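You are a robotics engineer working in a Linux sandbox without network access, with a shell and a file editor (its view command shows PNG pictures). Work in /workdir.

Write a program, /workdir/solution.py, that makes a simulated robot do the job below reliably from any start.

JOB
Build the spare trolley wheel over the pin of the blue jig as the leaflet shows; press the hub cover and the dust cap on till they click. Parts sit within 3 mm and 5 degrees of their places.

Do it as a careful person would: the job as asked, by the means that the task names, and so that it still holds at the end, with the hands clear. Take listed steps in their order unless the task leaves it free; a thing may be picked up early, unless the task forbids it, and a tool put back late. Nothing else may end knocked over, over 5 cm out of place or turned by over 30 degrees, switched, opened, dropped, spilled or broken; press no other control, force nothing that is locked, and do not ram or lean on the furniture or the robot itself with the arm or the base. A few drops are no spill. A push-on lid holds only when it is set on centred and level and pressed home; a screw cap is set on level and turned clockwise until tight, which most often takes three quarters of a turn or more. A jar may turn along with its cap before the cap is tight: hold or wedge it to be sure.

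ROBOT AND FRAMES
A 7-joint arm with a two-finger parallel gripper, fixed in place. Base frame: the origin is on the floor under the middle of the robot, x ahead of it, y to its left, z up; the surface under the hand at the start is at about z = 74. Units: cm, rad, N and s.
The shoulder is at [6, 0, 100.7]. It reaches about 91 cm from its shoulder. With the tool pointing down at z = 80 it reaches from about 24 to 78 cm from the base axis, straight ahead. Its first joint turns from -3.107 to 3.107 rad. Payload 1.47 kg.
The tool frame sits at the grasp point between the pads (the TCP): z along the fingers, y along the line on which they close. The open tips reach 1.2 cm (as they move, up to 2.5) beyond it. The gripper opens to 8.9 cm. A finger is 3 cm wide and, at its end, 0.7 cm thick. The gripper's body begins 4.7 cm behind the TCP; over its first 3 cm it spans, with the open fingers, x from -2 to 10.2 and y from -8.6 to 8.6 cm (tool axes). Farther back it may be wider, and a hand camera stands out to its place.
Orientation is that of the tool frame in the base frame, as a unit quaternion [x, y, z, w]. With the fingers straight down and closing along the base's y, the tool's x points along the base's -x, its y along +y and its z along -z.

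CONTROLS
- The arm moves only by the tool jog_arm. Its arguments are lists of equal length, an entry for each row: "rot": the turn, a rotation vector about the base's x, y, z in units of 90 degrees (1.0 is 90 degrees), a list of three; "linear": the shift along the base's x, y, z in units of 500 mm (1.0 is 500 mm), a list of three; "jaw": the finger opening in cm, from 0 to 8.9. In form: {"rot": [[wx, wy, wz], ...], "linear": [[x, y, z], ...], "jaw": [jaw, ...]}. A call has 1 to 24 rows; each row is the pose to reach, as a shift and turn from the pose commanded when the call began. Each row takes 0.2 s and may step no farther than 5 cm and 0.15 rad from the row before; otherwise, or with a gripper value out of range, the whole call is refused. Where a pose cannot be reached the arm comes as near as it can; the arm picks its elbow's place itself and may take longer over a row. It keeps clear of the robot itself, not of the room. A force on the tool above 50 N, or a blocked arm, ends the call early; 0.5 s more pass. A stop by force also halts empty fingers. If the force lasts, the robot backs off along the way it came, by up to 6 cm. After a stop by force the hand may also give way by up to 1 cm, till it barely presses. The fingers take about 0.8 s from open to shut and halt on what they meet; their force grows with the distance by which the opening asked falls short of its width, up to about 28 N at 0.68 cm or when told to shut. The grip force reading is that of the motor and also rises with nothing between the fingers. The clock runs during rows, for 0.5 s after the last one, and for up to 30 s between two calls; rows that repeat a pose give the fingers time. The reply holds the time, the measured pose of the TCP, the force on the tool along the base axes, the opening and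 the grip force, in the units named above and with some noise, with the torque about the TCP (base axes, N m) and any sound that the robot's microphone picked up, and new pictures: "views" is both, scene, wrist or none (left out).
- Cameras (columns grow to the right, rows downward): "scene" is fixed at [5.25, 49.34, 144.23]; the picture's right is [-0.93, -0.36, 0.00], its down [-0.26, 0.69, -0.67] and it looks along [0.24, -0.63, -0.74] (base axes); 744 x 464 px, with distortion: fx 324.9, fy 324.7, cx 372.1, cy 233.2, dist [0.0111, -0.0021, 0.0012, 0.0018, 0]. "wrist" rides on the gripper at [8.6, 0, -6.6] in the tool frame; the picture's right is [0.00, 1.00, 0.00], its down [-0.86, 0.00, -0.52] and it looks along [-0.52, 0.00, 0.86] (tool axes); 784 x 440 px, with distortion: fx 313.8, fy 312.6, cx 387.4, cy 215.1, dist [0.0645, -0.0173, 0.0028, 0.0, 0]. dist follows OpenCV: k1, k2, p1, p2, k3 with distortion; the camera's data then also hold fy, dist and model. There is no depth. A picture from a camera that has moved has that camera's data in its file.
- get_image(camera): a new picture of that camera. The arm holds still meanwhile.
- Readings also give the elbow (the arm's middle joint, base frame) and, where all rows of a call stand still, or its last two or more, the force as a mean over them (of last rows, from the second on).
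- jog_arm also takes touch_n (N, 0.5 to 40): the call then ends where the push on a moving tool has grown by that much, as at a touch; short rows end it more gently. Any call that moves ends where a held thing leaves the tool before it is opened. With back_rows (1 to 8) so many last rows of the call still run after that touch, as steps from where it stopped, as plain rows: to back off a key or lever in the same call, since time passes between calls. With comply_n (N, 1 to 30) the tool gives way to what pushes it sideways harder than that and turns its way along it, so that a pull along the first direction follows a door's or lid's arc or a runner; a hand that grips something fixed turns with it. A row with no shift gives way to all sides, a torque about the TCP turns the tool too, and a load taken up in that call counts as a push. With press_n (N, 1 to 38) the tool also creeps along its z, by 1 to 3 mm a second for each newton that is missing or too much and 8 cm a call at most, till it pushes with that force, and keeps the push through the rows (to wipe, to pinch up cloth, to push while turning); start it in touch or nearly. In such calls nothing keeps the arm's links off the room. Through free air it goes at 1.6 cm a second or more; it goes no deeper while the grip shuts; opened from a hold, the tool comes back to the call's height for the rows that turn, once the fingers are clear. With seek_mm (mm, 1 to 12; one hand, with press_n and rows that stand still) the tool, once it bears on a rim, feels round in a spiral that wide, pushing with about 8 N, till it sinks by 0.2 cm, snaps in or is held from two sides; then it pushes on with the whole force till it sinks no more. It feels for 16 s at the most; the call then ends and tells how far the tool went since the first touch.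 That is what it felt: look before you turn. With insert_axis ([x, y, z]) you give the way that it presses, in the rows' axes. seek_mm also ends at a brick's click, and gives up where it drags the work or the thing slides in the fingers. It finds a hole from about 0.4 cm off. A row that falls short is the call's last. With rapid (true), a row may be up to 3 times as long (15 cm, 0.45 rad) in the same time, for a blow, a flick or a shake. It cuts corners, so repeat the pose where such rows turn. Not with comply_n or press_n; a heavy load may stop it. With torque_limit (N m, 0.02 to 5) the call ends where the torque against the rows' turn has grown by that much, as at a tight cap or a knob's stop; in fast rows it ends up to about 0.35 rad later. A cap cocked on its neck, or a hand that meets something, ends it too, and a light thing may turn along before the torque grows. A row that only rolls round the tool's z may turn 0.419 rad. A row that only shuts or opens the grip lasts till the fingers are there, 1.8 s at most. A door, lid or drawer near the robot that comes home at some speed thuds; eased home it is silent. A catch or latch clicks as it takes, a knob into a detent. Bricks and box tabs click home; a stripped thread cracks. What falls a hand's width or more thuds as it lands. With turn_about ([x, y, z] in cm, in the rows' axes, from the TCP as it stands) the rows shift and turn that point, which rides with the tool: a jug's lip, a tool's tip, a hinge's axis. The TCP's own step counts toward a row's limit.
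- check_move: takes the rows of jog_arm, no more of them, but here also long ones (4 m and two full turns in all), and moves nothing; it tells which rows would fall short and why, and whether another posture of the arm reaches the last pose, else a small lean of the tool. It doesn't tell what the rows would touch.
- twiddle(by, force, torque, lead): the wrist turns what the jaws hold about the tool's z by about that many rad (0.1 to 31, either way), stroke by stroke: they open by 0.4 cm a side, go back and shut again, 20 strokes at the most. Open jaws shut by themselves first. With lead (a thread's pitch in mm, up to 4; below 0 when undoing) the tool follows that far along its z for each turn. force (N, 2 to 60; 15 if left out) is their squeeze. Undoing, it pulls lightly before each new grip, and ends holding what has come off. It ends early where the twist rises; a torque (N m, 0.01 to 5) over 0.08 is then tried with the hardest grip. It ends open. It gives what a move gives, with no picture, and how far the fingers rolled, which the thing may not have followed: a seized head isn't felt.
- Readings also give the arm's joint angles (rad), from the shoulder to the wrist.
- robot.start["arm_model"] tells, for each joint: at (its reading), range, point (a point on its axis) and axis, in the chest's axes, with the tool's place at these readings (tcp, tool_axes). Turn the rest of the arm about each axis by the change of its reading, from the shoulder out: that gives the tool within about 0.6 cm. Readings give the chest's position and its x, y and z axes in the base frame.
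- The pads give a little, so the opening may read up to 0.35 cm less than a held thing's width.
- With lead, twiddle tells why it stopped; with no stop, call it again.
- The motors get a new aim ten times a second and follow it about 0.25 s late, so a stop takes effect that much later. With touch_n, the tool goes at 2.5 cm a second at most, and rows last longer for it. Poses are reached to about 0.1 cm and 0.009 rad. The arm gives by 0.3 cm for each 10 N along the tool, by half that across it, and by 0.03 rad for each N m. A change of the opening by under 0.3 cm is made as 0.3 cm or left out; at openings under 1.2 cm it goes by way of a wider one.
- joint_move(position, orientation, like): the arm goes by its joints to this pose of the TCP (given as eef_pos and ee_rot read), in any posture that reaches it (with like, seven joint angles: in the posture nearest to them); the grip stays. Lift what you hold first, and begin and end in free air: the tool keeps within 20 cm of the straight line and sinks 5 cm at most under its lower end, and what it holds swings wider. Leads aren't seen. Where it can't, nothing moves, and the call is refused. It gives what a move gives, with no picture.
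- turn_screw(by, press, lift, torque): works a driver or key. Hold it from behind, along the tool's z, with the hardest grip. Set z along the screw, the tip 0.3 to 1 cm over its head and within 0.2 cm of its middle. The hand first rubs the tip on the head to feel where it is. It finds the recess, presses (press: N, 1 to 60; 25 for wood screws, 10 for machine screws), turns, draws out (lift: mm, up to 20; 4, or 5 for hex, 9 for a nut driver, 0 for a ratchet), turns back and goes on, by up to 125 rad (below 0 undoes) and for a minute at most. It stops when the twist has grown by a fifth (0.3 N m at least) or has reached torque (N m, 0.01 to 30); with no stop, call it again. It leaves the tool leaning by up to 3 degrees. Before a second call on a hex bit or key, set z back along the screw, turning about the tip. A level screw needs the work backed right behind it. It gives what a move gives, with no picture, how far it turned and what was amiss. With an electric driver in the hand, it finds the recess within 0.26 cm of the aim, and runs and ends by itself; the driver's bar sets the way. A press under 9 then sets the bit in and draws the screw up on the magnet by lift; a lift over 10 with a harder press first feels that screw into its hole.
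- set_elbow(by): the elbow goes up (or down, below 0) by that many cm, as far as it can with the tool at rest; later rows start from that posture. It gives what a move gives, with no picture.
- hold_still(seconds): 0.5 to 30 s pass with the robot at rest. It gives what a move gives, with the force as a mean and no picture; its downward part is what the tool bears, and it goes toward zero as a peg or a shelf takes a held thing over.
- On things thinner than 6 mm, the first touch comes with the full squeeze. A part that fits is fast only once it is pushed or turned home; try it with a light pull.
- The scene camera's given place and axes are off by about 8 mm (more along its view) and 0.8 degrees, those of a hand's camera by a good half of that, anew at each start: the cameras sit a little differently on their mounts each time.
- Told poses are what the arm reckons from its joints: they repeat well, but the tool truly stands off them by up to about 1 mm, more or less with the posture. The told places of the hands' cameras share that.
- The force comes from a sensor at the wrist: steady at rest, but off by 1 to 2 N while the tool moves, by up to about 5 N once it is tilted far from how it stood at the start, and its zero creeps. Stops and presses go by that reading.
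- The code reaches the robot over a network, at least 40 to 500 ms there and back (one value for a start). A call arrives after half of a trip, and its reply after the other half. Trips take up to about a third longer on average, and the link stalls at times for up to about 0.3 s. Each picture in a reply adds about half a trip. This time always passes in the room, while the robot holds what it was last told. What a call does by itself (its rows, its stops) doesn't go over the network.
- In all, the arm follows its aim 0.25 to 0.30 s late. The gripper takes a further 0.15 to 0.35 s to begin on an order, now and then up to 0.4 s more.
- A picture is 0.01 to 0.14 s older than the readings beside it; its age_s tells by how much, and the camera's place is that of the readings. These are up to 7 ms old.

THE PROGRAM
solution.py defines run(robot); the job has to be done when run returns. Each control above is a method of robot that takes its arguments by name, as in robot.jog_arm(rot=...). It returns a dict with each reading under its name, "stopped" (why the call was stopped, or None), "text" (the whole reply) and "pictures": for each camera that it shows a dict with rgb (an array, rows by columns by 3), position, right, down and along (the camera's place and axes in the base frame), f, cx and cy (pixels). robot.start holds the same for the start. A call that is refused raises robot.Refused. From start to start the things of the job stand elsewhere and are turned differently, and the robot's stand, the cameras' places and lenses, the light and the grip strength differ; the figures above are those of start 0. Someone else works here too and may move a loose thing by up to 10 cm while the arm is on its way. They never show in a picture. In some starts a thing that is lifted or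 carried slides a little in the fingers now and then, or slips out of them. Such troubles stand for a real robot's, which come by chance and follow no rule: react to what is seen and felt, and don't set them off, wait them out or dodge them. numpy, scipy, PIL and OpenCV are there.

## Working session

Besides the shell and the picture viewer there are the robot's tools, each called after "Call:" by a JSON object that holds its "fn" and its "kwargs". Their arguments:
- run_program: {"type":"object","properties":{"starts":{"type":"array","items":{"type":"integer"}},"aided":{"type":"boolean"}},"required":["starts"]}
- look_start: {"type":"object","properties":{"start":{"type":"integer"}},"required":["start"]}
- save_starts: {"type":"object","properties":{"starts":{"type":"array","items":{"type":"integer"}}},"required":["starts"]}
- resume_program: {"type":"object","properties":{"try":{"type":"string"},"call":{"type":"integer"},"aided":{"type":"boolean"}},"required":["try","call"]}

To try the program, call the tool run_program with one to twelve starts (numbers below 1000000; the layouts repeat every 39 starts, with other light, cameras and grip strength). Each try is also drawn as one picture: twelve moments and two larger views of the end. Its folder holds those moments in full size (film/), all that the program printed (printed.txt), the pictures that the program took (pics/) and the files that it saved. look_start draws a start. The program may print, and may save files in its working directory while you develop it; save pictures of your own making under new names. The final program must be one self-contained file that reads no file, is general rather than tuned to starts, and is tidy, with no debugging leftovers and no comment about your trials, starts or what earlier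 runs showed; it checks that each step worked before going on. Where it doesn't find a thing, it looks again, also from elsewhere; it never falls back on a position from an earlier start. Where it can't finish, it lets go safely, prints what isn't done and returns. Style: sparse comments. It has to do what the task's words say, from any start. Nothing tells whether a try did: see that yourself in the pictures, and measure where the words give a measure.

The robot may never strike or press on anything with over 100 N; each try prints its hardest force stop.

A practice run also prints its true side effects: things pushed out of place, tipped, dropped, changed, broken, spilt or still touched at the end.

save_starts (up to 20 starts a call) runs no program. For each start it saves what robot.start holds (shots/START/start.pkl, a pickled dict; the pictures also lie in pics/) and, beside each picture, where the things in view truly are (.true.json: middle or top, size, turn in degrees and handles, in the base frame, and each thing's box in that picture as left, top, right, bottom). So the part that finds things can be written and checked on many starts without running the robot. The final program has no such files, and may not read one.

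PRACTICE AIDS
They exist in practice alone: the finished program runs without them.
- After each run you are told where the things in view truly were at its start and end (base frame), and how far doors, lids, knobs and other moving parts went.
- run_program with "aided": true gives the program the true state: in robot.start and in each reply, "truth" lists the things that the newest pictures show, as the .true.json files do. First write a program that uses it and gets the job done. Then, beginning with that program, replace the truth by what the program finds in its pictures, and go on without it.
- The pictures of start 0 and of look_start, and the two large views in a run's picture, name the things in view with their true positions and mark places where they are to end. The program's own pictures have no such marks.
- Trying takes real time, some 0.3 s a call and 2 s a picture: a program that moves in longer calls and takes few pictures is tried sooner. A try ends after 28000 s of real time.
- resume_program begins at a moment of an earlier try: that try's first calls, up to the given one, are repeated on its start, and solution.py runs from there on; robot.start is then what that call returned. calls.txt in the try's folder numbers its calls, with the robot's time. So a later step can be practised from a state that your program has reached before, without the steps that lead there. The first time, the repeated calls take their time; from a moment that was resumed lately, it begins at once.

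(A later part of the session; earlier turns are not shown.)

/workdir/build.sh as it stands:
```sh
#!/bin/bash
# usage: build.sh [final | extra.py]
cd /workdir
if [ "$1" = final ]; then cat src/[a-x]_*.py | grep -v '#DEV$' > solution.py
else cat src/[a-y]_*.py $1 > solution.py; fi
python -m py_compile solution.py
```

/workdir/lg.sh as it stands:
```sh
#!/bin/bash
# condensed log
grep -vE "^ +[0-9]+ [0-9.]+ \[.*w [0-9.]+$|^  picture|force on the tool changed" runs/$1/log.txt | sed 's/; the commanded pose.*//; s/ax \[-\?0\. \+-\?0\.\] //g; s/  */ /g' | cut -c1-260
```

Call:
{"fn": "resume_program", "kwargs": {"try": "055_start439", "call": 41, "aided": true}}

```text
start 439: the program ran to its end; ended at 514 s after 261 calls; force stops 0; side effects: none; picture: runs/060_start439/film.png
truly, at the start (base frame, cm): axle sleeve middle [65.8, 4.0, 77.7], turned -98.0 degrees; ball bearing middle [78.0, 12.9, 74.5], turned 3.0 degrees; spacer tube middle [59.8, 1.9, 75.3], turned -151.0 degrees; hub dish middle [71.2, 23.1, 75.5], turned -87.0 degrees; wheel tyre middle [50.0, 29.6, 75.2], turned -170.0 degrees; ball bearing middle [69.6, 12.2, 74.5], turned 110.0 degrees; hub cover middle [47.0, 11.7, 75.3], turned -129.0 degrees; dust cap middle [57.5, -5.2, 74.6], turned -46.0 degrees; retaining ring middle [53.0, 43.3, 74.6], turned 90.0 degrees; retaining ring middle [52.5, 50.5, 74.6], turned 90.0 degrees; retaining ring middle [60.2, 43.0, 74.6], turned 90.0 degrees; retaining ring middle [59.8, 50.3, 74.6], turned 90.0 degrees
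truly, at the end (base frame, cm): axle sleeve middle [60.5, 11.0, 77.7], turned -9.0 degrees; wheel tyre middle [60.5, 11.0, 77.1], turned 167.0 degrees; hub cover middle [60.4, 11.0, 78.5], turned -131.0 degrees; dust cap middle [60.4, 11.0, 79.6], turned -29.0 degrees; peg block middle [65.8, 4.0, 75.3], turned -98.0 degrees; wheel leaflet middle [92.3, 17.2, 87.3], turned -90.0 degrees; retaining ring middle [60.2, 43.0, 74.6], turned 90.0 degrees; thumb nut middle [67.2, 43.2, 74.8], turned 90.0 degrees; retaining ring middle [53.0, 43.3, 74.6], turned 90.0 degrees; cable carton middle [49.5, -20.8, 74.8], turned -93.0 degrees; thumb nut middle [74.0, 42.8, 74.8], turned 90.0 degrees
truly, parts that move: flat brown box left lid wing turns from 90 (shut) to 0 (open) degrees: 0 at the start, 0 to 0 on the way, 0 at the end; flat brown box left back ear turns from 90 (shut) to 0 (open) degrees: 0 at the start, 0 to 0 on the way, 0 at the end; flat brown box left side turns from 90 (shut) to 0 (open) degrees: 0 at the start, 0 to 0 on the way, 0 at the end; flat brown box left front ear turns from 90 (shut) to 0 (open) degrees: -0 at the start, -0 to -0 on the way, -0 at the end; flat brown box lid turns from 90 (shut) to 0 (open) degrees: -0 at the start, -0 to -0 on the way, -0 at the end
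[] 9
```

```bash
cd /workdir && ./lg.sh 060_start439 | grep -E "STEP|NOTE|hover sleeve|inspect|stopped" | cut -c1-170 | head -50; ./build.sh final; cp -r src src_v14; grep -c DEV solution.py; grep -n "log(\|keep(\|open(" solution.py
```

```text
STEP sleeve 0
hover sleeve [51.32 6.1 74.59] ax [47.2 32.5] m 0.56 lean -0.45 ('TRUE', ([53.4, 7.6, 74.6], 90, -55.0))
inspect sleeve [60.49 10.97 75.22] ax [ 0.1 -0.2] m 0.81 level 0.02 unc 0.07 ('TRUE', ([60.5, 11.0, 77.7], 0, -13.0))
STEP bearing 0
NOTE turn 4.89
inspect bearing [60.5 10.99 75.19] ax [-0.2 0. ] m 0.78 level -0.01 unc 0.00 ('TRUE', ([60.5, 11.0, 75.7], 0, 117.0))
STEP spacer 0
inspect spacer [60.51 10.96 76.18] ax [-0.2 0.3] m 0.63 level 0.98 unc 0.21 ('TRUE', ([60.5, 11.0, 77.5], 0, -142.0))
STEP dish 0
inspect dish [60.5 10.99 75.21] ax [0.1 0.1] m 0.74 level 0.01 unc 0.14 ('TRUE', ([60.5, 11.0, 76.7], 0, -95.0))
STEP tyre 0
inspect tyre [60.57 11.03 75.94] ax [ 0. -0.1] m 0.65 level 0.74 unc 0.08 ('TRUE', ([60.5, 11.0, 77.1], 0, 167.0))
STEP cover 0
 148 314.5 [47.35 11.35 87.01] F [ 0.2 -0.2 -0.1] w 1.65 stopped in row 1: the held thing left the tool
NOTE SLIP [47.38 11.38 82.97]
STEP cover 1
inspect cover [60.53 10.97 77.33] ax [0.1 0.1] m 0.64 level 2.13 unc 0.05 ('TRUE', ([60.5, 11.0, 78.7], 0, -132.0))
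 179 396.6 [60.35 10.85 83.9 ] F [ 0.4 -0.5 -0.1] w 5.07 stopped in row 3: the held thing left the tool
inspect cover [60.51 11.01 77.22] ax [0.2 0.2] m 0.62 level 2.02 unc 0.03 ('TRUE', ([60.5, 11.1, 78.5], 0, -131.0))
STEP bearing 0
inspect bearing [60.51 10.94 79.4 ] ax [-1.5 7.5] m 0.81 level 4.2 unc 0.21 ('TRUE', ([60.5, 11.1, 79.9], 9, -2.0))
inspect bearing [60.5 10.97 78.83] ax [-0.2 -0.2] m 0.88 level 3.63 unc 0.07 ('TRUE', ([60.5, 11.0, 79.3], 0, -2.0))
STEP cap 0
inspect cap [60.54 10.96 79.03] ax [0.2 0.1] m 0.88 level 3.83 unc 0.05 ('TRUE', ([60.5, 11.0, 79.7], 0, -29.0))
inspect cap [60.5 10.95 78.9 ] ax [-0.1 0. ] m 0.86 level 3.7 unc 0.05 ('TRUE', ([60.4, 11.0, 79.6], 0, -29.0))
0
148:        self.grey = np.median(colours[(abs(colours[:, :2]) < 0.17).all(1) & (colours[:, 2] > np.log(55))], 0)
152:        red, green, blue = np.moveaxis(np.log(rgb + 5), -1, 0)
345:# Mean and spread of log(R/G), log(B/G) and log(G), taken against the table.
```

Call:
{"fn": "run_program", "kwargs": {"starts": [446,447,448,449,450,451,452,453,454,455,456,457]}}

```text
start 446: the program ran to its end; ended at 549 s after 331 calls; force stops 0; side effects: none; picture: runs/061_start446/film.png
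truly, at the start (base frame, cm): axle sleeve middle [76.7, -1.7, 77.7], turned -109.0 degrees; ball bearing middle [53.4, 9.3, 74.5], turned 140.0 degrees; spacer tube middle [78.1, -11.0, 75.3], turned -63.0 degrees; hub dish middle [70.5, 23.0, 75.5], turned 57.0 degrees; wheel tyre middle [49.4, 25.5, 75.2], turned 48.0 degrees; ball bearing middle [67.0, -9.9, 74.5], turned -77.0 degrees; hub cover middle [49.6, -6.8, 75.3], turned -162.0 degrees; dust cap middle [67.9, 6.8, 74.6], turned 136.0 degrees
truly, at the end (base frame, cm): axle sleeve middle [60.5, 6.0, 77.8], turned -87.0 degrees; wheel tyre middle [60.4, 6.0, 77.1], turned 23.0 degrees; ball bearing middle [60.4, 6.0, 79.4], turned -15.0 degrees; hub cover middle [60.4, 6.0, 78.5], turned -146.0 degrees; dust cap middle [60.4, 6.0, 79.6], turned 93.0 degrees; peg block middle [76.7, -1.7, 75.3], turned -109.0 degrees; wheel leaflet middle [91.4, 6.0, 87.3], turned -90.0 degrees; retaining ring middle [60.2, 38.0, 74.6], turned 90.0 degrees; thumb nut middle [67.2, 38.2, 74.8], turned 90.0 degrees; retaining ring middle [53.0, 38.3, 74.6], turned 90.0 degrees; cable carton middle [49.5, -25.8, 74.8], turned -93.0 degrees; thumb nut middle [74.0, 37.8, 74.8], turned 90.0 degrees
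truly, parts that move: flat brown box left back ear turns from 90 (shut) to 0 (open) degrees: 0 at the start, 0 to 0 on the way, 0 at the end; flat brown box left lid wing turns from 90 (shut) to 0 (open) degrees: 0 at the start, 0 to 0 on the way, 0 at the end; flat brown box left side turns from 90 (shut) to 0 (open) degrees: 0 at the start, 0 to 0 on the way, 0 at the end; flat brown box left front ear turns from 90 (shut) to 0 (open) degrees: -0 at the start, -0 to -0 on the way, -0 at the end; flat brown box lid flap turns from 90 (shut) to 0 (open) degrees: 0 at the start, 0 to 0 on the way, 0 at the end; flat brown box lid turns from 90 (shut) to 0 (open) degrees: -0 at the start, -0 to -0 on the way, -0 at the end; flat brown box back wall turns from 90 (shut) to 0 (open) degrees: -0 at the start, -0 to -0 on the way, -0 at the end
The wheel is built.

start 447: the program ran to its end; ended at 489 s after 326 calls; force stops 0; side effects: none; picture: runs/061_start447/film.png
truly, at the start (base frame, cm): axle sleeve middle [68.9, 10.1, 77.7], turned -58.0 degrees; ball bearing middle [56.9, -0.9, 74.5], turned 13.0 degrees; spacer tube middle [55.3, 30.7, 75.3], turned 51.0 degrees; hub dish middle [57.4, 42.0, 75.5], turned 57.0 degrees; wheel tyre middle [39.6, 35.8, 75.2], turned 141.0 degrees; ball bearing middle [35.2, 19.4, 74.5], turned -76.0 degrees; hub cover middle [52.9, 11.0, 75.3], turned -148.0 degrees; dust cap middle [67.3, 21.8, 74.6], turned 153.0 degrees; ink carton middle [31.0, -10.6, 74.9], turned -86.0 degrees; cable carton middle [44.5, -10.8, 74.8], turned -93.0 degrees; peg block middle [68.9, 10.1, 75.3], turned -58.0 degrees
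truly, at the end (base frame, cm): axle sleeve middle [55.5, 21.0, 77.8], turned -39.0 degrees; wheel tyre middle [55.5, 21.0, 77.1], turned 118.0 degrees; hub cover middle [55.5, 21.0, 78.5], turned -136.0 degrees; dust cap middle [55.5, 21.0, 79.6], turned 157.0 degrees; peg block middle [68.9, 10.1, 75.3], turned -58.0 degrees; wheel leaflet middle [87.0, 20.4, 87.3], turned -89.0 degrees; retaining ring middle [55.2, 53.0, 74.6], turned 90.0 degrees; thumb nut middle [62.2, 53.2, 74.8], turned 90.0 degrees; retaining ring middle [48.0, 53.3, 74.6], turned 90.0 degrees; cable carton middle [44.5, -10.8, 74.8], turned -93.0 degrees; thumb nut middle [69.0, 52.8, 74.8], turned 90.0 degrees
truly, parts that move: flat brown box left back ear turns from 90 (shut) to 0 (open) degrees: 0 at the start, 0 to 0 on the way, 0 at the end; flat brown box left lid wing turns from 90 (shut) to 0 (open) degrees: 0 at the start, 0 to 0 on the way, 0 at the end; flat brown box left side turns from 90 (shut) to 0 (open) degrees: 0 at the start, 0 to 0 on the way, 0 at the end; flat brown box lid turns from 90 (shut) to 0 (open) degrees: -0 at the start, -0 to -0 on the way, -0 at the end; flat brown box lid flap turns from 90 (shut) to 0 (open) degrees: 0 at the start, 0 to 0 on the way, 0 at the end; flat brown box left front ear turns from 90 (shut) to 0 (open) degrees: -0 at the start, -0 to -0 on the way, -0 at the end; flat brown box back wall turns from 90 (shut) to 0 (open) degrees: -0 at the start, -0 to -0 on the way, -0 at the end
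The wheel is built.

start 448: the program ran to its end; ended at 627 s after 363 calls; force stops 0; side effects: none; picture: runs/061_start448/film.png
truly, at the start (base frame, cm): axle sleeve middle [76.5, 8.2, 77.7], turned -96.0 degrees; ball bearing middle [77.9, 44.6, 74.5], turned 11.0 degrees; spacer tube middle [70.5, 20.5, 75.3], turned 19.0 degrees; hub dish middle [72.0, 34.1, 75.5], turned 81.0 degrees; wheel tyre middle [47.6, 42.2, 75.2], turned -12.0 degrees; ball bearing middle [59.3, 19.0, 74.5], turned -125.0 degrees; hub cover middle [53.0, 4.0, 75.3], turned 134.0 degrees; dust cap middle [66.0, 2.9, 74.6], turned 165.0 degrees; retaining ring middle [58.0, 53.3, 74.6], turned 90.0 degrees; retaining ring middle [57.5, 60.5, 74.6], turned 90.0 degrees
truly, at the end (base frame, cm): axle sleeve middle [65.5, 21.0, 77.7], turned -40.0 degrees; wheel tyre middle [65.5, 21.1, 77.1], turned -77.0 degrees; hub cover middle [65.5, 21.0, 78.5], turned 149.0 degrees; dust cap middle [65.5, 21.0, 79.6], turned -179.0 degrees; peg block middle [76.5, 8.2, 75.3], turned -96.0 degrees; wheel leaflet middle [95.7, 20.3, 87.3], turned -93.0 degrees; retaining ring middle [65.2, 53.0, 74.6], turned 90.0 degrees; thumb nut middle [72.2, 53.2, 74.8], turned 90.0 degrees; retaining ring middle [58.0, 53.3, 74.6], turned 90.0 degrees; cable carton middle [54.5, -10.8, 74.8], turned -93.0 degrees; thumb nut middle [79.0, 52.8, 74.8], turned 90.0 degrees
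truly, parts that move: flat brown box left back ear turns from 90 (shut) to 0 (open) degrees: 0 at the start, 0 to 0 on the way, 0 at the end; flat brown box left lid wing turns from 90 (shut) to 0 (open) degrees: 0 at the start, 0 to 0 on the way, 0 at the end; flat brown box left side turns from 90 (shut) to 0 (open) degrees: 0 at the start, 0 to 0 on the way, 0 at the end; flat brown box back wall turns from 90 (shut) to 0 (open) degrees: -0 at the start, -0 to -0 on the way, -0 at the end; flat brown box lid turns from 90 (shut) to 0 (open) degrees: -0 at the start, -0 to -0 on the way, -0 at the end; flat brown box lid flap turns from 90 (shut) to 0 (open) degrees: 0 at the start, 0 to 0 on the way, 0 at the end; flat brown box left front ear turns from 90 (shut) to 0 (open) degrees: -0 at the start, -0 to -0 on the way, -0 at the end
The wheel is built.

start 449: the program ran to its end; ended at 501 s after 268 calls; force stops 0; side effects: none; picture: runs/061_start449/film.png
truly, at the start (base frame, cm): axle sleeve middle [62.6, -51.7, 77.7], turned -171.0 degrees; ball bearing middle [38.2, -48.5, 74.5], turned 122.0 degrees; spacer tube middle [57.6, -41.7, 75.3], turned -142.0 degrees; hub dish middle [71.8, -19.9, 75.5], turned -84.0 degrees; wheel tyre middle [50.9, -27.3, 75.2], turned -17.0 degrees; ball bearing middle [52.2, -45.6, 74.5], turned 162.0 degrees; hub cover middle [34.1, -35.5, 75.3], turned 42.0 degrees; dust cap middle [45.2, -61.7, 74.6], turned -114.0 degrees
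truly, at the end (base frame, cm): axle sleeve middle [57.6, -35.0, 77.7], turned -162.0 degrees; wheel tyre middle [57.5, -35.0, 77.1], turned -24.0 degrees; hub cover middle [57.5, -35.0, 78.5], turned 60.0 degrees; dust cap middle [57.5, -35.0, 79.6], turned -90.0 degrees; peg block middle [62.6, -51.7, 75.3], turned -171.0 degrees; wheel leaflet middle [75.2, -60.6, 87.3], turned -136.0 degrees; retaining ring middle [80.0, -12.2, 74.6], turned 45.0 degrees; thumb nut middle [85.1, -17.0, 74.8], turned 45.0 degrees; retaining ring middle [75.2, -6.9, 74.6], turned 45.0 degrees; cable carton middle [27.4, -49.7, 74.8], turned -138.0 degrees; thumb nut middle [89.7, -22.1, 74.8], turned 45.0 degrees
truly, parts that move: flat brown box left back ear turns from 90 (shut) to 0 (open) degrees: 0 at the start, 0 to 0 on the way, 0 at the end; flat brown box left lid wing turns from 90 (shut) to 0 (open) degrees: 0 at the start, 0 to 0 on the way, 0 at the end; flat brown box left side turns from 90 (shut) to 0 (open) degrees: 0 at the start, 0 to 0 on the way, 0 at the end; flat brown box lid turns from 90 (shut) to 0 (open) degrees: -0 at the start, -0 to -0 on the way, -0 at the end; flat brown box left front ear turns from 90 (shut) to 0 (open) degrees: -0 at the start, -0 to -0 on the way, -0 at the end; flat brown box back wall turns from 90 (shut) to 0 (open) degrees: -0 at the start, -0 to -0 on the way, -0 at the end; flat brown box front wall turns from 90 (shut) to 0 (open) degrees: -0 at the start, -0 to -0 on the way, -0 at the end; flat brown box inner wall turns from 90 (shut) to 0 (open) degrees: -0 at the start, -0 to -0 on the way, -0 at the end
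The wheel is built.

start 450: the program ran to its end; ended at 553 s after 298 calls; force stops 0; side effects: none; picture: runs/061_start450/film.png
truly, at the start (base frame, cm): axle sleeve middle [70.6, 21.6, 77.7], turned -97.0 degrees; ball bearing middle [62.7, 12.4, 74.5], turned 142.0 degrees; spacer tube middle [56.0, 1.8, 75.3], turned -87.0 degrees; hub dish middle [63.7, 34.8, 75.5], turned 107.0 degrees; wheel tyre middle [45.8, 39.1, 75.2], turned -115.0 degrees; ball bearing middle [63.6, 5.5, 74.5], turned -85.0 degrees; hub cover middle [43.8, 11.3, 75.3], turned 157.0 degrees; dust cap middle [47.3, 25.6, 74.6], turned 90.0 degrees; cable carton middle [44.5, -10.8, 74.8], turned -93.0 degrees; ink carton middle [31.0, -10.6, 74.9], turned -86.0 degrees; flat brown box left side middle [37.8, -18.8, 74.1], turned to 0.0 degrees (shut 90.0, open 0.0); flat brown box left back ear middle [47.0, -18.8, 74.1], turned to 0.0 degrees (shut 90.0, open 0.0); flat brown box left front ear middle [28.6, -18.8, 74.1], turned to -0.0 degrees (shut 90.0, open 0.0); flat brown box left lid wing middle [56.0, -19.9, 74.1], turned to 0.0 degrees (shut 90.0, open 0.0)
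truly, at the end (base frame, cm): axle sleeve middle [55.5, 21.0, 77.8], turned -92.0 degrees; wheel tyre middle [55.4, 21.0, 77.1], turned -137.0 degrees; hub cover middle [55.4, 21.1, 78.5], turned 162.0 degrees; dust cap middle [55.4, 21.1, 79.6], turned 101.0 degrees; peg block middle [70.6, 21.6, 75.3], turned -97.0 degrees; wheel leaflet middle [86.5, 24.3, 87.3], turned -91.0 degrees; retaining ring middle [55.2, 53.0, 74.6], turned 90.0 degrees; thumb nut middle [62.2, 53.2, 74.8], turned 90.0 degrees; retaining ring middle [48.0, 53.3, 74.6], turned 90.0 degrees; cable carton middle [44.5, -10.8, 74.8], turned -93.0 degrees; thumb nut middle [69.0, 52.8, 74.8], turned 90.0 degrees
truly, parts that move: flat brown box left side turns from 90 (shut) to 0 (open) degrees: 0 at the start, 0 to 0 on the way, 0 at the end; flat brown box left back ear turns from 90 (shut) to 0 (open) degrees: 0 at the start, 0 to 0 on the way, 0 at the end; flat brown box left front ear turns from 90 (shut) to 0 (open) degrees: -0 at the start, -0 to -0 on the way, -0 at the end; flat brown box left lid wing turns from 90 (shut) to 0 (open) degrees: 0 at the start, 0 to 0 on the way, 0 at the end; flat brown box lid turns from 90 (shut) to 0 (open) degrees: -0 at the start, -0 to -0 on the way, -0 at the end; flat brown box lid flap turns from 90 (shut) to 0 (open) degrees: 0 at the start, 0 to 0 on the way, 0 at the end
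The wheel is built.

start 451: the program ran to its end; ended at 393 s after 262 calls; force stops 0; side effects: none; picture: runs/061_start451/film.png
truly, at the start (base frame, cm): axle sleeve middle [68.6, -8.5, 77.7], turned -104.0 degrees; ball bearing middle [62.4, 32.0, 74.5], turned -158.0 degrees; spacer tube middle [74.4, -20.9, 75.3], turned 154.0 degrees; hub dish middle [64.1, 19.0, 75.5], turned 82.0 degrees; wheel tyre middle [49.2, 28.2, 75.2], turned 90.0 degrees; ball bearing middle [58.7, -2.7, 74.5], turned -31.0 degrees; hub cover middle [52.7, -13.3, 75.3], turned 59.0 degrees; dust cap middle [49.2, 8.7, 74.6], turned -77.0 degrees; cable carton middle [49.5, -25.8, 74.8], turned -93.0 degrees; ink carton middle [36.0, -25.6, 74.9], turned -86.0 degrees; peg block middle [68.6, -8.5, 75.3], turned -104.0 degrees; flat brown box left side middle [42.8, -33.8, 74.1], turned to 0.0 degrees (shut 90.0, open 0.0); flat brown box left back ear middle [52.0, -33.8, 74.1], turned to 0.0 degrees (shut 90.0, open 0.0); flat brown box left front ear middle [33.6, -33.8, 74.1], turned to -0.0 degrees (shut 90.0, open 0.0); flat brown box left lid wing middle [61.0, -34.9, 74.1], turned to 0.0 degrees (shut 90.0, open 0.0)
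truly, at the end (base frame, cm): axle sleeve middle [60.5, 6.0, 77.7], turned -84.0 degrees; wheel tyre middle [60.4, 6.0, 77.1], turned 62.0 degrees; hub cover middle [60.4, 6.0, 78.5], turned 81.0 degrees; dust cap middle [60.4, 6.0, 79.6], turned -94.0 degrees; peg block middle [68.6, -8.5, 75.3], turned -104.0 degrees; wheel leaflet middle [91.4, 9.0, 87.3], turned -90.0 degrees; retaining ring middle [60.2, 38.0, 74.6], turned 90.0 degrees; thumb nut middle [67.2, 38.2, 74.8], turned 90.0 degrees; retaining ring middle [53.0, 38.3, 74.6], turned 90.0 degrees; cable carton middle [49.5, -25.8, 74.8], turned -93.0 degrees; thumb nut middle [74.0, 37.8, 74.8], turned 90.0 degrees
truly, parts that move: flat brown box left side turns from 90 (shut) to 0 (open) degrees: 0 at the start, 0 to 0 on the way, 0 at the end; flat brown box left back ear turns from 90 (shut) to 0 (open) degrees: 0 at the start, 0 to 0 on the way, 0 at the end; flat brown box left front ear turns from 90 (shut) to 0 (open) degrees: -0 at the start, -0 to -0 on the way, -0 at the end; flat brown box left lid wing turns from 90 (shut) to 0 (open) degrees: 0 at the start, 0 to 0 on the way, 0 at the end; flat brown box lid flap turns from 90 (shut) to 0 (open) degrees: 0 at the start, 0 to 0 on the way, 0 at the end; flat brown box lid turns from 90 (shut) to 0 (open) degrees: -0 at the start, -0 to -0 on the way, -0 at the end; flat brown box back wall turns from 90 (shut) to 0 (open) degrees: -0 at the start, -0 to -0 on the way, -0 at the end
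The wheel is built.

start 452: the program ran to its end; ended at 646 s after 332 calls; force stops 0; side effects: none; picture: runs/061_start452/film.png
truly, at the start (base frame, cm): axle sleeve middle [74.8, 4.0, 77.7], turned -60.0 degrees; ball bearing middle [55.9, 22.7, 74.5], turned 8.0 degrees; spacer tube middle [60.0, 13.4, 75.3], turned -158.0 degrees; hub dish middle [77.3, 39.0, 75.5], turned -115.0 degrees; wheel tyre middle [55.9, 40.7, 75.2], turned 106.0 degrees; ball bearing middle [71.5, 15.1, 74.5], turned 137.0 degrees; hub cover middle [51.9, 9.1, 75.3], turned 96.0 degrees; dust cap middle [73.8, 27.1, 74.6], turned 64.0 degrees; flat brown box left front ear middle [38.6, -18.8, 74.1], turned to -0.0 degrees (shut 90.0, open 0.0); flat brown box left side middle [47.8, -18.8, 74.1], turned to 0.0 degrees (shut 90.0, open 0.0); ink carton middle [41.0, -10.6, 74.9], turned -86.0 degrees; flat brown box front wall middle [38.7, -31.0, 74.1], turned to -0.0 degrees (shut 90.0, open 0.0); flat brown box wall top middle [35.8, -31.0, 74.1], turned to -0.0 degrees (shut 90.0, open 0.0); flat brown box middle [47.8, -31.0, 74.1], turned -90.0 degrees; flat brown box inner wall middle [33.0, -31.0, 74.1], turned to -0.0 degrees (shut 90.0, open 0.0); cable carton middle [54.5, -10.8, 74.8], turned -93.0 degrees
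truly, at the end (base frame, cm): axle sleeve middle [65.5, 21.0, 77.8], turned -39.0 degrees; ball bearing middle [65.4, 21.0, 79.4], turned 6.0 degrees; wheel tyre middle [65.3, 21.1, 77.1], turned 86.0 degrees; hub cover middle [65.4, 21.0, 78.5], turned 104.0 degrees; dust cap middle [65.4, 21.0, 79.6], turned 61.0 degrees; peg block middle [74.8, 4.0, 75.3], turned -60.0 degrees; wheel leaflet middle [96.5, 24.4, 87.3], turned -92.0 degrees; retaining ring middle [65.2, 53.0, 74.6], turned 90.0 degrees; thumb nut middle [72.2, 53.2, 74.8], turned 90.0 degrees; retaining ring middle [58.0, 53.3, 74.6], turned 90.0 degrees; cable carton middle [54.5, -10.8, 74.8], turned -93.0 degrees; thumb nut middle [79.0, 52.8, 74.8], turned 90.0 degrees
truly, parts that move: flat brown box left front ear turns from 90 (shut) to 0 (open) degrees: -0 at the start, -0 to -0 on the way, -0 at the end; flat brown box left side turns from 90 (shut) to 0 (open) degrees: 0 at the start, 0 to 0 on the way, 0 at the end; flat brown box front wall turns from 90 (shut) to 0 (open) degrees: -0 at the start, -0 to -0 on the way, -0 at the end; flat brown box wall top turns from 90 (shut) to 0 (open) degrees: -0 at the start, -0 to -0 on the way, -0 at the end; flat brown box inner wall turns from 90 (shut) to 0 (open) degrees: -0 at the start, -0 to -0 on the way, -0 at the end; flat brown box left back ear turns from 90 (shut) to 0 (open) degrees: 0 at the start, 0 to 0 on the way, 0 at the end; flat brown box left lid wing turns from 90 (shut) to 0 (open) degrees: 0 at the start, 0 to 0 on the way, 0 at the end; flat brown box lid flap turns from 90 (shut) to 0 (open) degrees: 0 at the start, 0 to 0 on the way, 0 at the end
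The wheel is built.

start 453: the program ran to its end; ended at 512 s after 285 calls; force stops 0; side effects: none; picture: runs/061_start453/film.png
truly, at the start (base frame, cm): axle sleeve middle [78.2, -0.4, 77.7], turned -60.0 degrees; ball bearing middle [75.6, 6.6, 74.5], turned 107.0 degrees; spacer tube middle [75.8, 22.4, 75.3], turned 121.0 degrees; hub dish middle [69.8, 31.9, 75.5], turned 64.0 degrees; wheel tyre middle [54.2, 32.1, 75.2], turned 179.0 degrees; ball bearing middle [72.9, 13.2, 74.5], turned 152.0 degrees; hub cover middle [58.7, 0.5, 75.3], turned -13.0 degrees; dust cap middle [67.8, -14.7, 74.6], turned -129.0 degrees; ink carton middle [41.0, -15.6, 74.9], turned -86.0 degrees; cable carton middle [54.5, -15.8, 74.8], turned -93.0 degrees; flat brown box left side middle [47.8, -23.8, 74.1], turned to 0.0 degrees (shut 90.0, open 0.0); flat brown box left front ear middle [38.6, -23.8, 74.1], turned to -0.0 degrees (shut 90.0, open 0.0); flat brown box left back ear middle [57.0, -23.8, 74.1], turned to 0.0 degrees (shut 90.0, open 0.0); flat brown box middle [47.8, -36.0, 74.1], turned -90.0 degrees; flat brown box front wall middle [38.7, -36.0, 74.1], turned to -0.0 degrees (shut 90.0, open 0.0); flat brown box wall top middle [35.8, -36.0, 74.1], turned to -0.0 degrees (shut 90.0, open 0.0)
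truly, at the end (base frame, cm): axle sleeve middle [65.5, 16.0, 77.7], turned -41.0 degrees; wheel tyre middle [65.4, 16.1, 77.1], turned 160.0 degrees; hub cover middle [65.4, 16.0, 78.5], turned 1.0 degrees; dust cap middle [65.4, 16.0, 79.6], turned -102.0 degrees; peg block middle [78.2, -0.4, 75.3], turned -60.0 degrees; wheel leaflet middle [96.0, 9.9, 87.3], turned -92.0 degrees; retaining ring middle [65.2, 48.0, 74.6], turned 90.0 degrees; thumb nut middle [72.2, 48.2, 74.8], turned 90.0 degrees; retaining ring middle [58.0, 48.3, 74.6], turned 90.0 degrees; cable carton middle [54.5, -15.8, 74.8], turned -93.0 degrees; thumb nut middle [79.0, 47.8, 74.8], turned 90.0 degrees
truly, parts that move: flat brown box left side turns from 90 (shut) to 0 (open) degrees: 0 at the start, 0 to 0 on the way, 0 at the end; flat brown box left front ear turns from 90 (shut) to 0 (open) degrees: -0 at the start, -0 to -0 on the way, -0 at the end; flat brown box left back ear turns from 90 (shut) to 0 (open) degrees: 0 at the start, 0 to 0 on the way, 0 at the end; flat brown box front wall turns from 90 (shut) to 0 (open) degrees: -0 at the start, -0 to -0 on the way, -0 at the end; flat brown box wall top turns from 90 (shut) to 0 (open) degrees: -0 at the start, -0 to -0 on the way, -0 at the end; flat brown box left lid wing turns from 90 (shut) to 0 (open) degrees: 0 at the start, 0 to 0 on the way, 0 at the end; flat brown box lid flap turns from 90 (shut) to 0 (open) degrees: 0 at the start, 0 to 0 on the way, 0 at the end; flat brown box lid turns from 90 (shut) to 0 (open) degrees: -0 at the start, -0 to -0 on the way, -0 at the end
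The wheel is built.

start 454: the program ran to its end; ended at 1147 s after 612 calls; force stops 0; side effects: none; picture: runs/061_start454/film.png
truly, at the start (base frame, cm): axle sleeve middle [68.7, -5.3, 77.7], turned -70.0 degrees; ball bearing middle [51.0, 6.8, 74.5], turned -81.0 degrees; spacer tube middle [44.7, 2.8, 75.3], turned 171.0 degrees; hub dish middle [57.6, 27.2, 75.5], turned 42.0 degrees; wheel tyre middle [39.0, 23.9, 75.2], turned 18.0 degrees; ball bearing middle [56.8, -14.1, 74.5], turned -60.0 degrees; hub cover middle [55.6, -4.7, 75.3], turned 173.0 degrees; dust cap middle [40.9, 10.5, 74.6], turned 53.0 degrees; cable carton middle [44.5, -20.8, 74.8], turned -93.0 degrees; ink carton middle [31.0, -20.6, 74.9], turned -86.0 degrees; flat brown box left back ear middle [47.0, -28.8, 74.1], turned to 0.0 degrees (shut 90.0, open 0.0); flat brown box left side middle [37.8, -28.8, 74.1], turned to 0.0 degrees (shut 90.0, open 0.0); flat brown box left lid wing middle [56.0, -29.9, 74.1], turned to 0.0 degrees (shut 90.0, open 0.0); flat brown box left front ear middle [28.6, -28.8, 74.1], turned to -0.0 degrees (shut 90.0, open 0.0); peg block middle [68.7, -5.3, 75.3], turned -70.0 degrees; flat brown box back wall middle [47.0, -41.0, 74.1], turned to -0.0 degrees (shut 90.0, open 0.0)
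truly, at the end (base frame, cm): wheel tyre middle [55.5, 11.0, 77.1], turned -5.0 degrees; ball bearing middle [55.5, 11.0, 79.4], turned 11.0 degrees; hub cover middle [55.5, 10.9, 78.5], turned 130.0 degrees; dust cap middle [56.9, 10.7, 80.2], turned -17.0 degrees; wheel leaflet middle [86.2, 14.7, 87.3], turned -93.0 degrees; thumb nut middle [69.0, 42.8, 74.8], turned 90.0 degrees; thumb nut middle [62.2, 43.2, 74.8], turned 90.0 degrees; retaining ring middle [55.2, 43.0, 74.6], turned 90.0 degrees; steel ball middle [69.5, 50.3, 75.9], turned 90.0 degrees; retaining ring middle [48.0, 43.3, 74.6], turned 90.0 degrees; retaining ring middle [62.0, 50.4, 74.6], turned 90.0 degrees; retaining ring middle [54.8, 50.3, 74.6], turned 90.0 degrees; peg block middle [68.7, -4.9, 75.3], turned -70.0 degrees; steel ball middle [69.5, 55.9, 75.9], turned 90.0 degrees; retaining ring middle [47.5, 50.5, 74.6], turned 90.0 degrees
truly, parts that move: flat brown box left back ear turns from 90 (shut) to 0 (open) degrees: 0 at the start, 0 to 0 on the way, 0 at the end; flat brown box left side turns from 90 (shut) to 0 (open) degrees: 0 at the start, 0 to 0 on the way, 0 at the end; flat brown box left lid wing turns from 90 (shut) to 0 (open) degrees: 0 at the start, 0 to 0 on the way, 0 at the end; flat brown box left front ear turns from 90 (shut) to 0 (open) degrees: -0 at the start, -0 to -0 on the way, -0 at the end; flat brown box back wall turns from 90 (shut) to 0 (open) degrees: -0 at the start, -0 to -0 on the way, -0 at the end; flat brown box lid flap turns from 90 (shut) to 0 (open) degrees: 0 at the start, 0 to 0 on the way, 0 at the end; flat brown box lid turns from 90 (shut) to 0 (open) degrees: -0 at the start, -0 to -0 on the way, -0 at the end
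Not done: the cap was not found; the cap is not fitted

start 455: the program ran to its end; ended at 597 s after 347 calls; force stops 0; side effects: none; picture: runs/061_start455/film.png
truly, at the start (base frame, cm): axle sleeve middle [59.0, -3.1, 77.7], turned -97.0 degrees; ball bearing middle [68.9, 15.4, 74.5], turned -1.0 degrees; spacer tube middle [63.1, 12.4, 75.3], turned -137.0 degrees; hub dish middle [59.2, 30.3, 75.5], turned -86.0 degrees; wheel tyre middle [36.3, 25.1, 75.2], turned -142.0 degrees; ball bearing middle [76.5, 35.5, 74.5], turned -20.0 degrees; hub cover middle [46.6, 7.1, 75.3], turned -97.0 degrees; dust cap middle [59.9, -14.4, 74.6], turned -9.0 degrees; cable carton middle [44.5, -20.8, 74.8], turned -93.0 degrees; flat brown box left back ear middle [47.0, -28.8, 74.1], turned to 0.0 degrees (shut 90.0, open 0.0); flat brown box left side middle [37.8, -28.8, 74.1], turned to 0.0 degrees (shut 90.0, open 0.0); ink carton middle [31.0, -20.6, 74.9], turned -86.0 degrees; flat brown box left lid wing middle [56.0, -29.9, 74.1], turned to 0.0 degrees (shut 90.0, open 0.0); flat brown box left front ear middle [28.6, -28.8, 74.1], turned to -0.0 degrees (shut 90.0, open 0.0); flat brown box back wall middle [47.0, -41.0, 74.1], turned to -0.0 degrees (shut 90.0, open 0.0); flat brown box middle [37.8, -41.0, 74.1], turned -90.0 degrees
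truly, at the end (base frame, cm): axle sleeve middle [55.5, 11.0, 77.8], turned -78.0 degrees; wheel tyre middle [55.4, 11.0, 77.1], turned -168.0 degrees; ball bearing middle [55.4, 11.0, 79.4], turned -7.0 degrees; hub cover middle [55.4, 11.0, 78.5], turned -74.0 degrees; dust cap middle [55.4, 11.0, 79.6], turned 25.0 degrees; peg block middle [59.0, -3.1, 75.3], turned -97.0 degrees; wheel leaflet middle [85.1, 10.3, 87.3], turned -89.0 degrees; retaining ring middle [55.2, 43.0, 74.6], turned 90.0 degrees; thumb nut middle [62.2, 43.2, 74.8], turned 90.0 degrees; retaining ring middle [48.0, 43.3, 74.6], turned 90.0 degrees; cable carton middle [44.5, -20.8, 74.8], turned -93.0 degrees; thumb nut middle [69.0, 42.8, 74.8], turned 90.0 degrees
truly, parts that move: flat brown box left back ear turns from 90 (shut) to 0 (open) degrees: 0 at the start, 0 to 0 on the way, 0 at the end; flat brown box left side turns from 90 (shut) to 0 (open) degrees: 0 at the start, 0 to 0 on the way, 0 at the end; flat brown box left lid wing turns from 90 (shut) to 0 (open) degrees: 0 at the start, 0 to 0 on the way, 0 at the end; flat brown box left front ear turns from 90 (shut) to 0 (open) degrees: -0 at the start, -0 to -0 on the way, -0 at the end; flat brown box back wall turns from 90 (shut) to 0 (open) degrees: -0 at the start, -0 to -0 on the way, -0 at the end; flat brown box lid turns from 90 (shut) to 0 (open) degrees: -0 at the start, -0 to -0 on the way, -0 at the end; flat brown box lid flap turns from 90 (shut) to 0 (open) degrees: 0 at the start, 0 to 0 on the way, 0 at the end
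The wheel is built.

start 456: the program ran to its end; ended at 421 s after 274 calls; force stops 0; side effects: none; picture: runs/061_start456/film.png
truly, at the start (base frame, cm): axle sleeve middle [65.7, 10.4, 77.7], turned -56.0 degrees; ball bearing middle [58.1, 2.6, 74.5], turned -48.0 degrees; spacer tube middle [56.2, -6.3, 75.3], turned 21.0 degrees; hub dish middle [65.1, 26.9, 75.5], turned -51.0 degrees; wheel tyre middle [42.3, 29.3, 75.2], turned -164.0 degrees; ball bearing middle [70.2, 39.8, 74.5], turned -29.0 degrees; hub cover middle [44.5, 5.1, 75.3], turned 101.0 degrees; dust cap middle [70.1, -8.8, 74.6], turned 180.0 degrees; retaining ring middle [48.0, 48.3, 74.6], turned 90.0 degrees; retaining ring middle [47.5, 55.5, 74.6], turned 90.0 degrees; retaining ring middle [55.2, 48.0, 74.6], turned 90.0 degrees
truly, at the end (base frame, cm): axle sleeve middle [55.5, 16.0, 77.7], turned -52.0 degrees; wheel tyre middle [55.4, 16.0, 77.1], turned 174.0 degrees; ball bearing middle [55.4, 16.0, 79.3], turned -35.0 degrees; hub cover middle [55.4, 15.9, 78.5], turned 112.0 degrees; dust cap middle [55.4, 15.9, 79.6], turned -166.0 degrees; peg block middle [65.7, 10.4, 75.3], turned -56.0 degrees; wheel leaflet middle [85.7, 19.3, 87.3], turned -94.0 degrees; retaining ring middle [55.2, 48.0, 74.6], turned 90.0 degrees; thumb nut middle [62.2, 48.2, 74.8], turned 90.0 degrees; retaining ring middle [48.0, 48.3, 74.6], turned 90.0 degrees; cable carton middle [44.5, -15.8, 74.8], turned -93.0 degrees; thumb nut middle [69.0, 47.8, 74.8], turned 90.0 degrees
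truly, parts that move: flat brown box left back ear turns from 90 (shut) to 0 (open) degrees: 0 at the start, 0 to 0 on the way, 0 at the end; flat brown box left lid wing turns from 90 (shut) to 0 (open) degrees: 0 at the start, 0 to 0 on the way, 0 at the end; flat brown box left side turns from 90 (shut) to 0 (open) degrees: 0 at the start, 0 to 0 on the way, 0 at the end; flat brown box left front ear turns from 90 (shut) to 0 (open) degrees: -0 at the start, -0 to -0 on the way, -0 at the end; flat brown box lid turns from 90 (shut) to 0 (open) degrees: -0 at the start, -0 to -0 on the way, -0 at the end; flat brown box lid flap turns from 90 (shut) to 0 (open) degrees: 0 at the start, 0 to 0 on the way, 0 at the end; flat brown box back wall turns from 90 (shut) to 0 (open) degrees: -0 at the start, -0 to -0 on the way, -0 at the end
The wheel is built.

start 457: the program ran to its end; ended at 451 s after 287 calls; force stops 0; side effects: none; picture: runs/061_start457/film.png
truly, at the start (base frame, cm): axle sleeve middle [67.7, -12.6, 77.7], turned -67.0 degrees; ball bearing middle [63.2, 20.2, 74.5], turned 47.0 degrees; spacer tube middle [65.1, -5.6, 75.3], turned 35.0 degrees; hub dish middle [76.4, 9.1, 75.5], turned 180.0 degrees; wheel tyre middle [49.6, 16.4, 75.2], turned 151.0 degrees; ball bearing middle [74.0, -23.5, 74.5], turned -171.0 degrees; hub cover middle [55.5, -0.1, 75.3], turned 77.0 degrees; dust cap middle [77.0, -12.6, 74.6], turned 152.0 degrees; retaining ring middle [58.0, 38.3, 74.6], turned 90.0 degrees; retaining ring middle [57.5, 45.5, 74.6], turned 90.0 degrees; retaining ring middle [65.2, 38.0, 74.6], turned 90.0 degrees
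truly, at the end (base frame, cm): axle sleeve middle [65.5, 6.0, 77.7], turned -43.0 degrees; wheel tyre middle [65.4, 6.0, 77.1], turned 136.0 degrees; ball bearing middle [65.4, 6.0, 79.4], turned -148.0 degrees; hub cover middle [65.4, 6.0, 78.5], turned 82.0 degrees; dust cap middle [65.4, 6.0, 79.6], turned 169.0 degrees; peg block middle [67.7, -12.6, 75.3], turned -67.0 degrees; wheel leaflet middle [96.4, 6.0, 87.3], turned -90.0 degrees; retaining ring middle [65.2, 38.0, 74.6], turned 90.0 degrees; thumb nut middle [72.2, 38.2, 74.8], turned 90.0 degrees; retaining ring middle [58.0, 38.3, 74.6], turned 90.0 degrees; cable carton middle [54.5, -25.8, 74.8], turned -93.0 degrees; thumb nut middle [79.0, 37.8, 74.8], turned 90.0 degrees
truly, parts that move: flat brown box left back ear turns from 90 (shut) to 0 (open) degrees: 0 at the start, 0 to 0 on the way, 0 at the end; flat brown box left side turns from 90 (shut) to 0 (open) degrees: 0 at the start, 0 to 0 on the way, 0 at the end; flat brown box left front ear turns from 90 (shut) to 0 (open) degrees: -0 at the start, -0 to -0 on the way, -0 at the end; flat brown box left lid wing turns from 90 (shut) to 0 (open) degrees: 0 at the start, 0 to 0 on the way, 0 at the end; flat brown box lid turns from 90 (shut) to 0 (open) degrees: -0 at the start, -0 to -0 on the way, -0 at the end; flat brown box back wall turns from 90 (shut) to 0 (open) degrees: -0 at the start, -0 to -0 on the way, -0 at the end; flat brown box lid flap turns from 90 (shut) to 0 (open) degrees: 0 at the start, 0 to 0 on the way, 0 at the end
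The wheel is built.
```

```bash
cd /workdir && ls runs/061_start454/pics/*_wrist.png | wc -l; grep -n get_image runs/061_start454/calls.txt | awk -F'[: ]' '{printf "%d:%s@%s ", NR, $2, $3}'; ls runs/061_start454/pics | head -8; cat /tmp/chk/sheet.py
```

```text
107
1:2@4.0 2:4@5.7 3:6@7.7 4:8@9.7 5:10@12.8 6:12@16.0 7:14@18.4 8:16@21.6 9:18@24.8 10:21@29.2 11:23@32.3 12:25@38.3 13:28@41.2 14:35@51.4 15:70@102.8 16:71@103.2 17:74@106.4 18:78@111.2 19:85@120.7 20:99@146.0 21:100@146.3 22:102@148.7 23:105@152.3 24:112@161.8 25:148@225.2 26:149@225.5 27:151@228.1 28:153@230.8 29:155@235.7 30:158@239.2 31:165@249.8 32:174@267.1 33:177@274.1 34:186@287.8 35:188@289.6 36:191@328.4 37:198@339.7 38:207@358.5 39:210@365.4 40:219@379.3 41:221@381.1 42:224@419.7 43:231@430.4 44:239@450.6 45:240@451.2 46:242@453.8 47:244@456.4 48:246@462.1 49:249@466.1 50:259@478.9 51:261@480.5 52:264@506.8 53:271@516.2 54:282@538.4 55:283@538.9 56:285@541.4 57:288@544.9 58:295@554.8 59:304@572.0 60:307@578.5 61:314@588.3 62:323@605.1 63:326@611.5 64:333@621.1 65:342@638.1 66:345@644.6 67:354@657.0 68:356@658.6 69:359@692.8 70:366@703.8 71:377@723.0 72:391@749.2 73:392@749.8 74:395@753.8 75:399@758.2 76:406@768.0 77:428@804.9 78:449@843.7 79:450@844.2 80:453@847.5 81:457@851.9 82:464@861.5 83:474@878.5 84:478@886.4 85:485@896.0 86:495@914.4 87:499@922.3 88:506@932.2 89:516@949.8 90:520@957.8 91:527@967.8 92:534@981.1 93:557@1026.5 94:581@1074.2 95:583@1077.8 96:585@1080.8 97:587@1083.6 98:589@1086.6 99:592@1100.0 100:595@1103.6 101:597@1107.0 102:599@1112.1 103:602@1131.6 104:606@1138.9 105:609@1142.7 106:611@1145.3 000_scene.json
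000_scene.png
000_wrist.json
000_wrist.png
002_wrist.json
002_wrist.png
005_wrist.json
005_wrist.png
import glob, cv2, numpy as np, os, sys
run, out = sys.argv[1], sys.argv[2]
a = int(sys.argv[3]) if len(sys.argv)>3 else 10
b = int(sys.argv[4]) if len(sys.argv)>4 else 999
n = int(sys.argv[5]) if len(sys.argv)>5 else 7
W = int(sys.argv[6]) if len(sys.argv)>6 else 1960
fs=sorted(glob.glob(f'/workdir/runs/{run}/pics/*_wrist.png'))[a:b]
w=W//n; h=w*440//784
tiles=[]
for f in fs:
    im=cv2.resize(cv2.imread(f),(w,h),interpolation=cv2.INTER_AREA)
    cv2.putText(im,os.path.basename(f)[:3],(3,16),0,0.55,(0,0,255),2)
    tiles.append(im)
while len(tiles)%n: tiles.append(np.zeros_like(tiles[0]))
cv2.imwrite(out,np.vstack([np.hstack(tiles[i:i+n]) for i in range(0,len(tiles),n)]))
```

View /workdir/runs/061_start454/film.png

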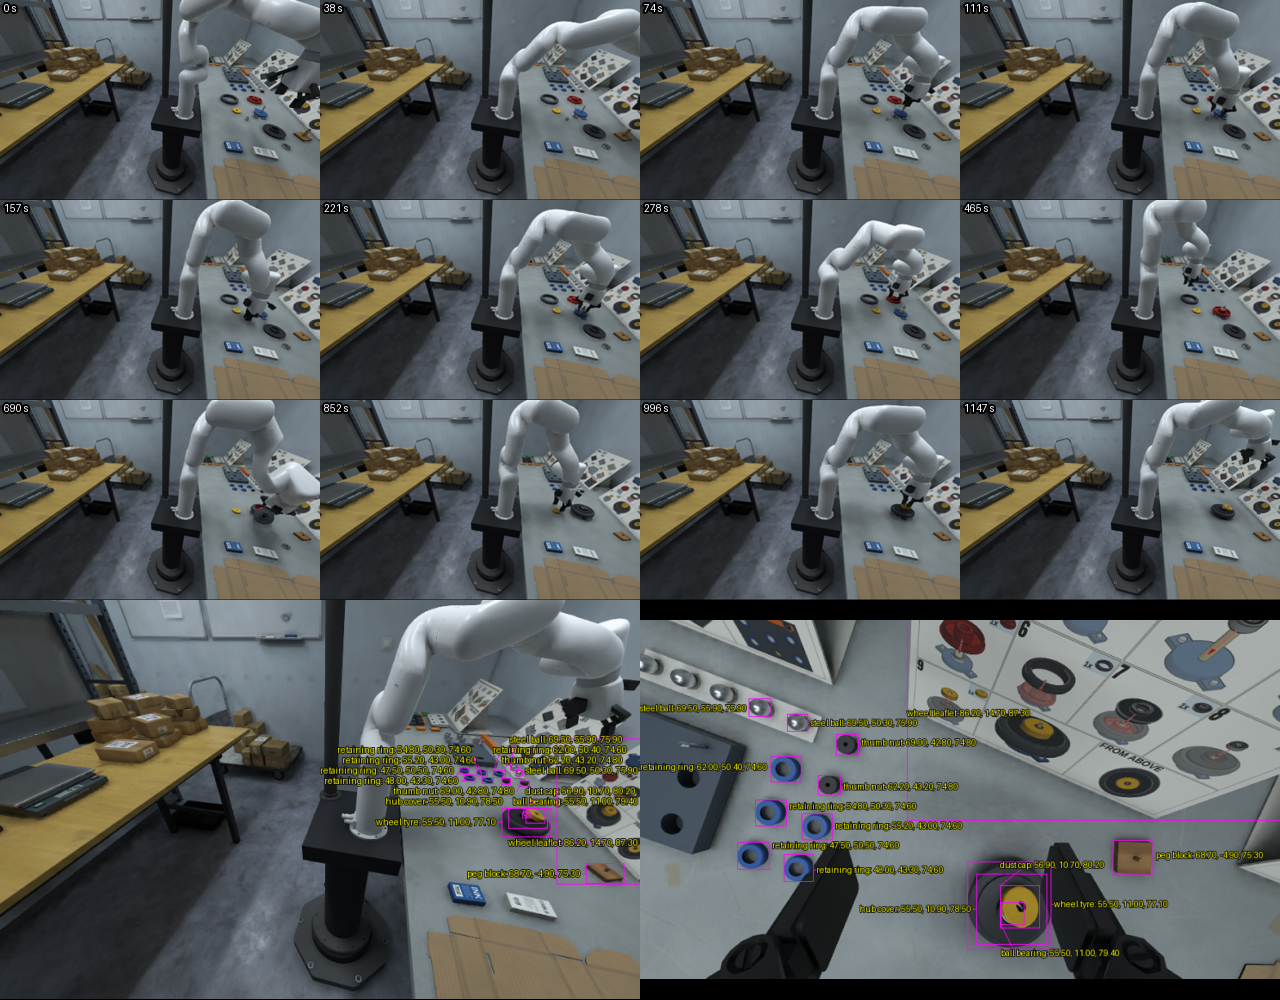

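```bash
cd /workdir && python /tmp/chk/sheet.py 061_start454 /tmp/chk/a.png 79 107 5 1960; python /tmp/chk/sheet.py 061_start454 /tmp/chk/b.png 11 80 8 2000
```

```text
(no output)
```

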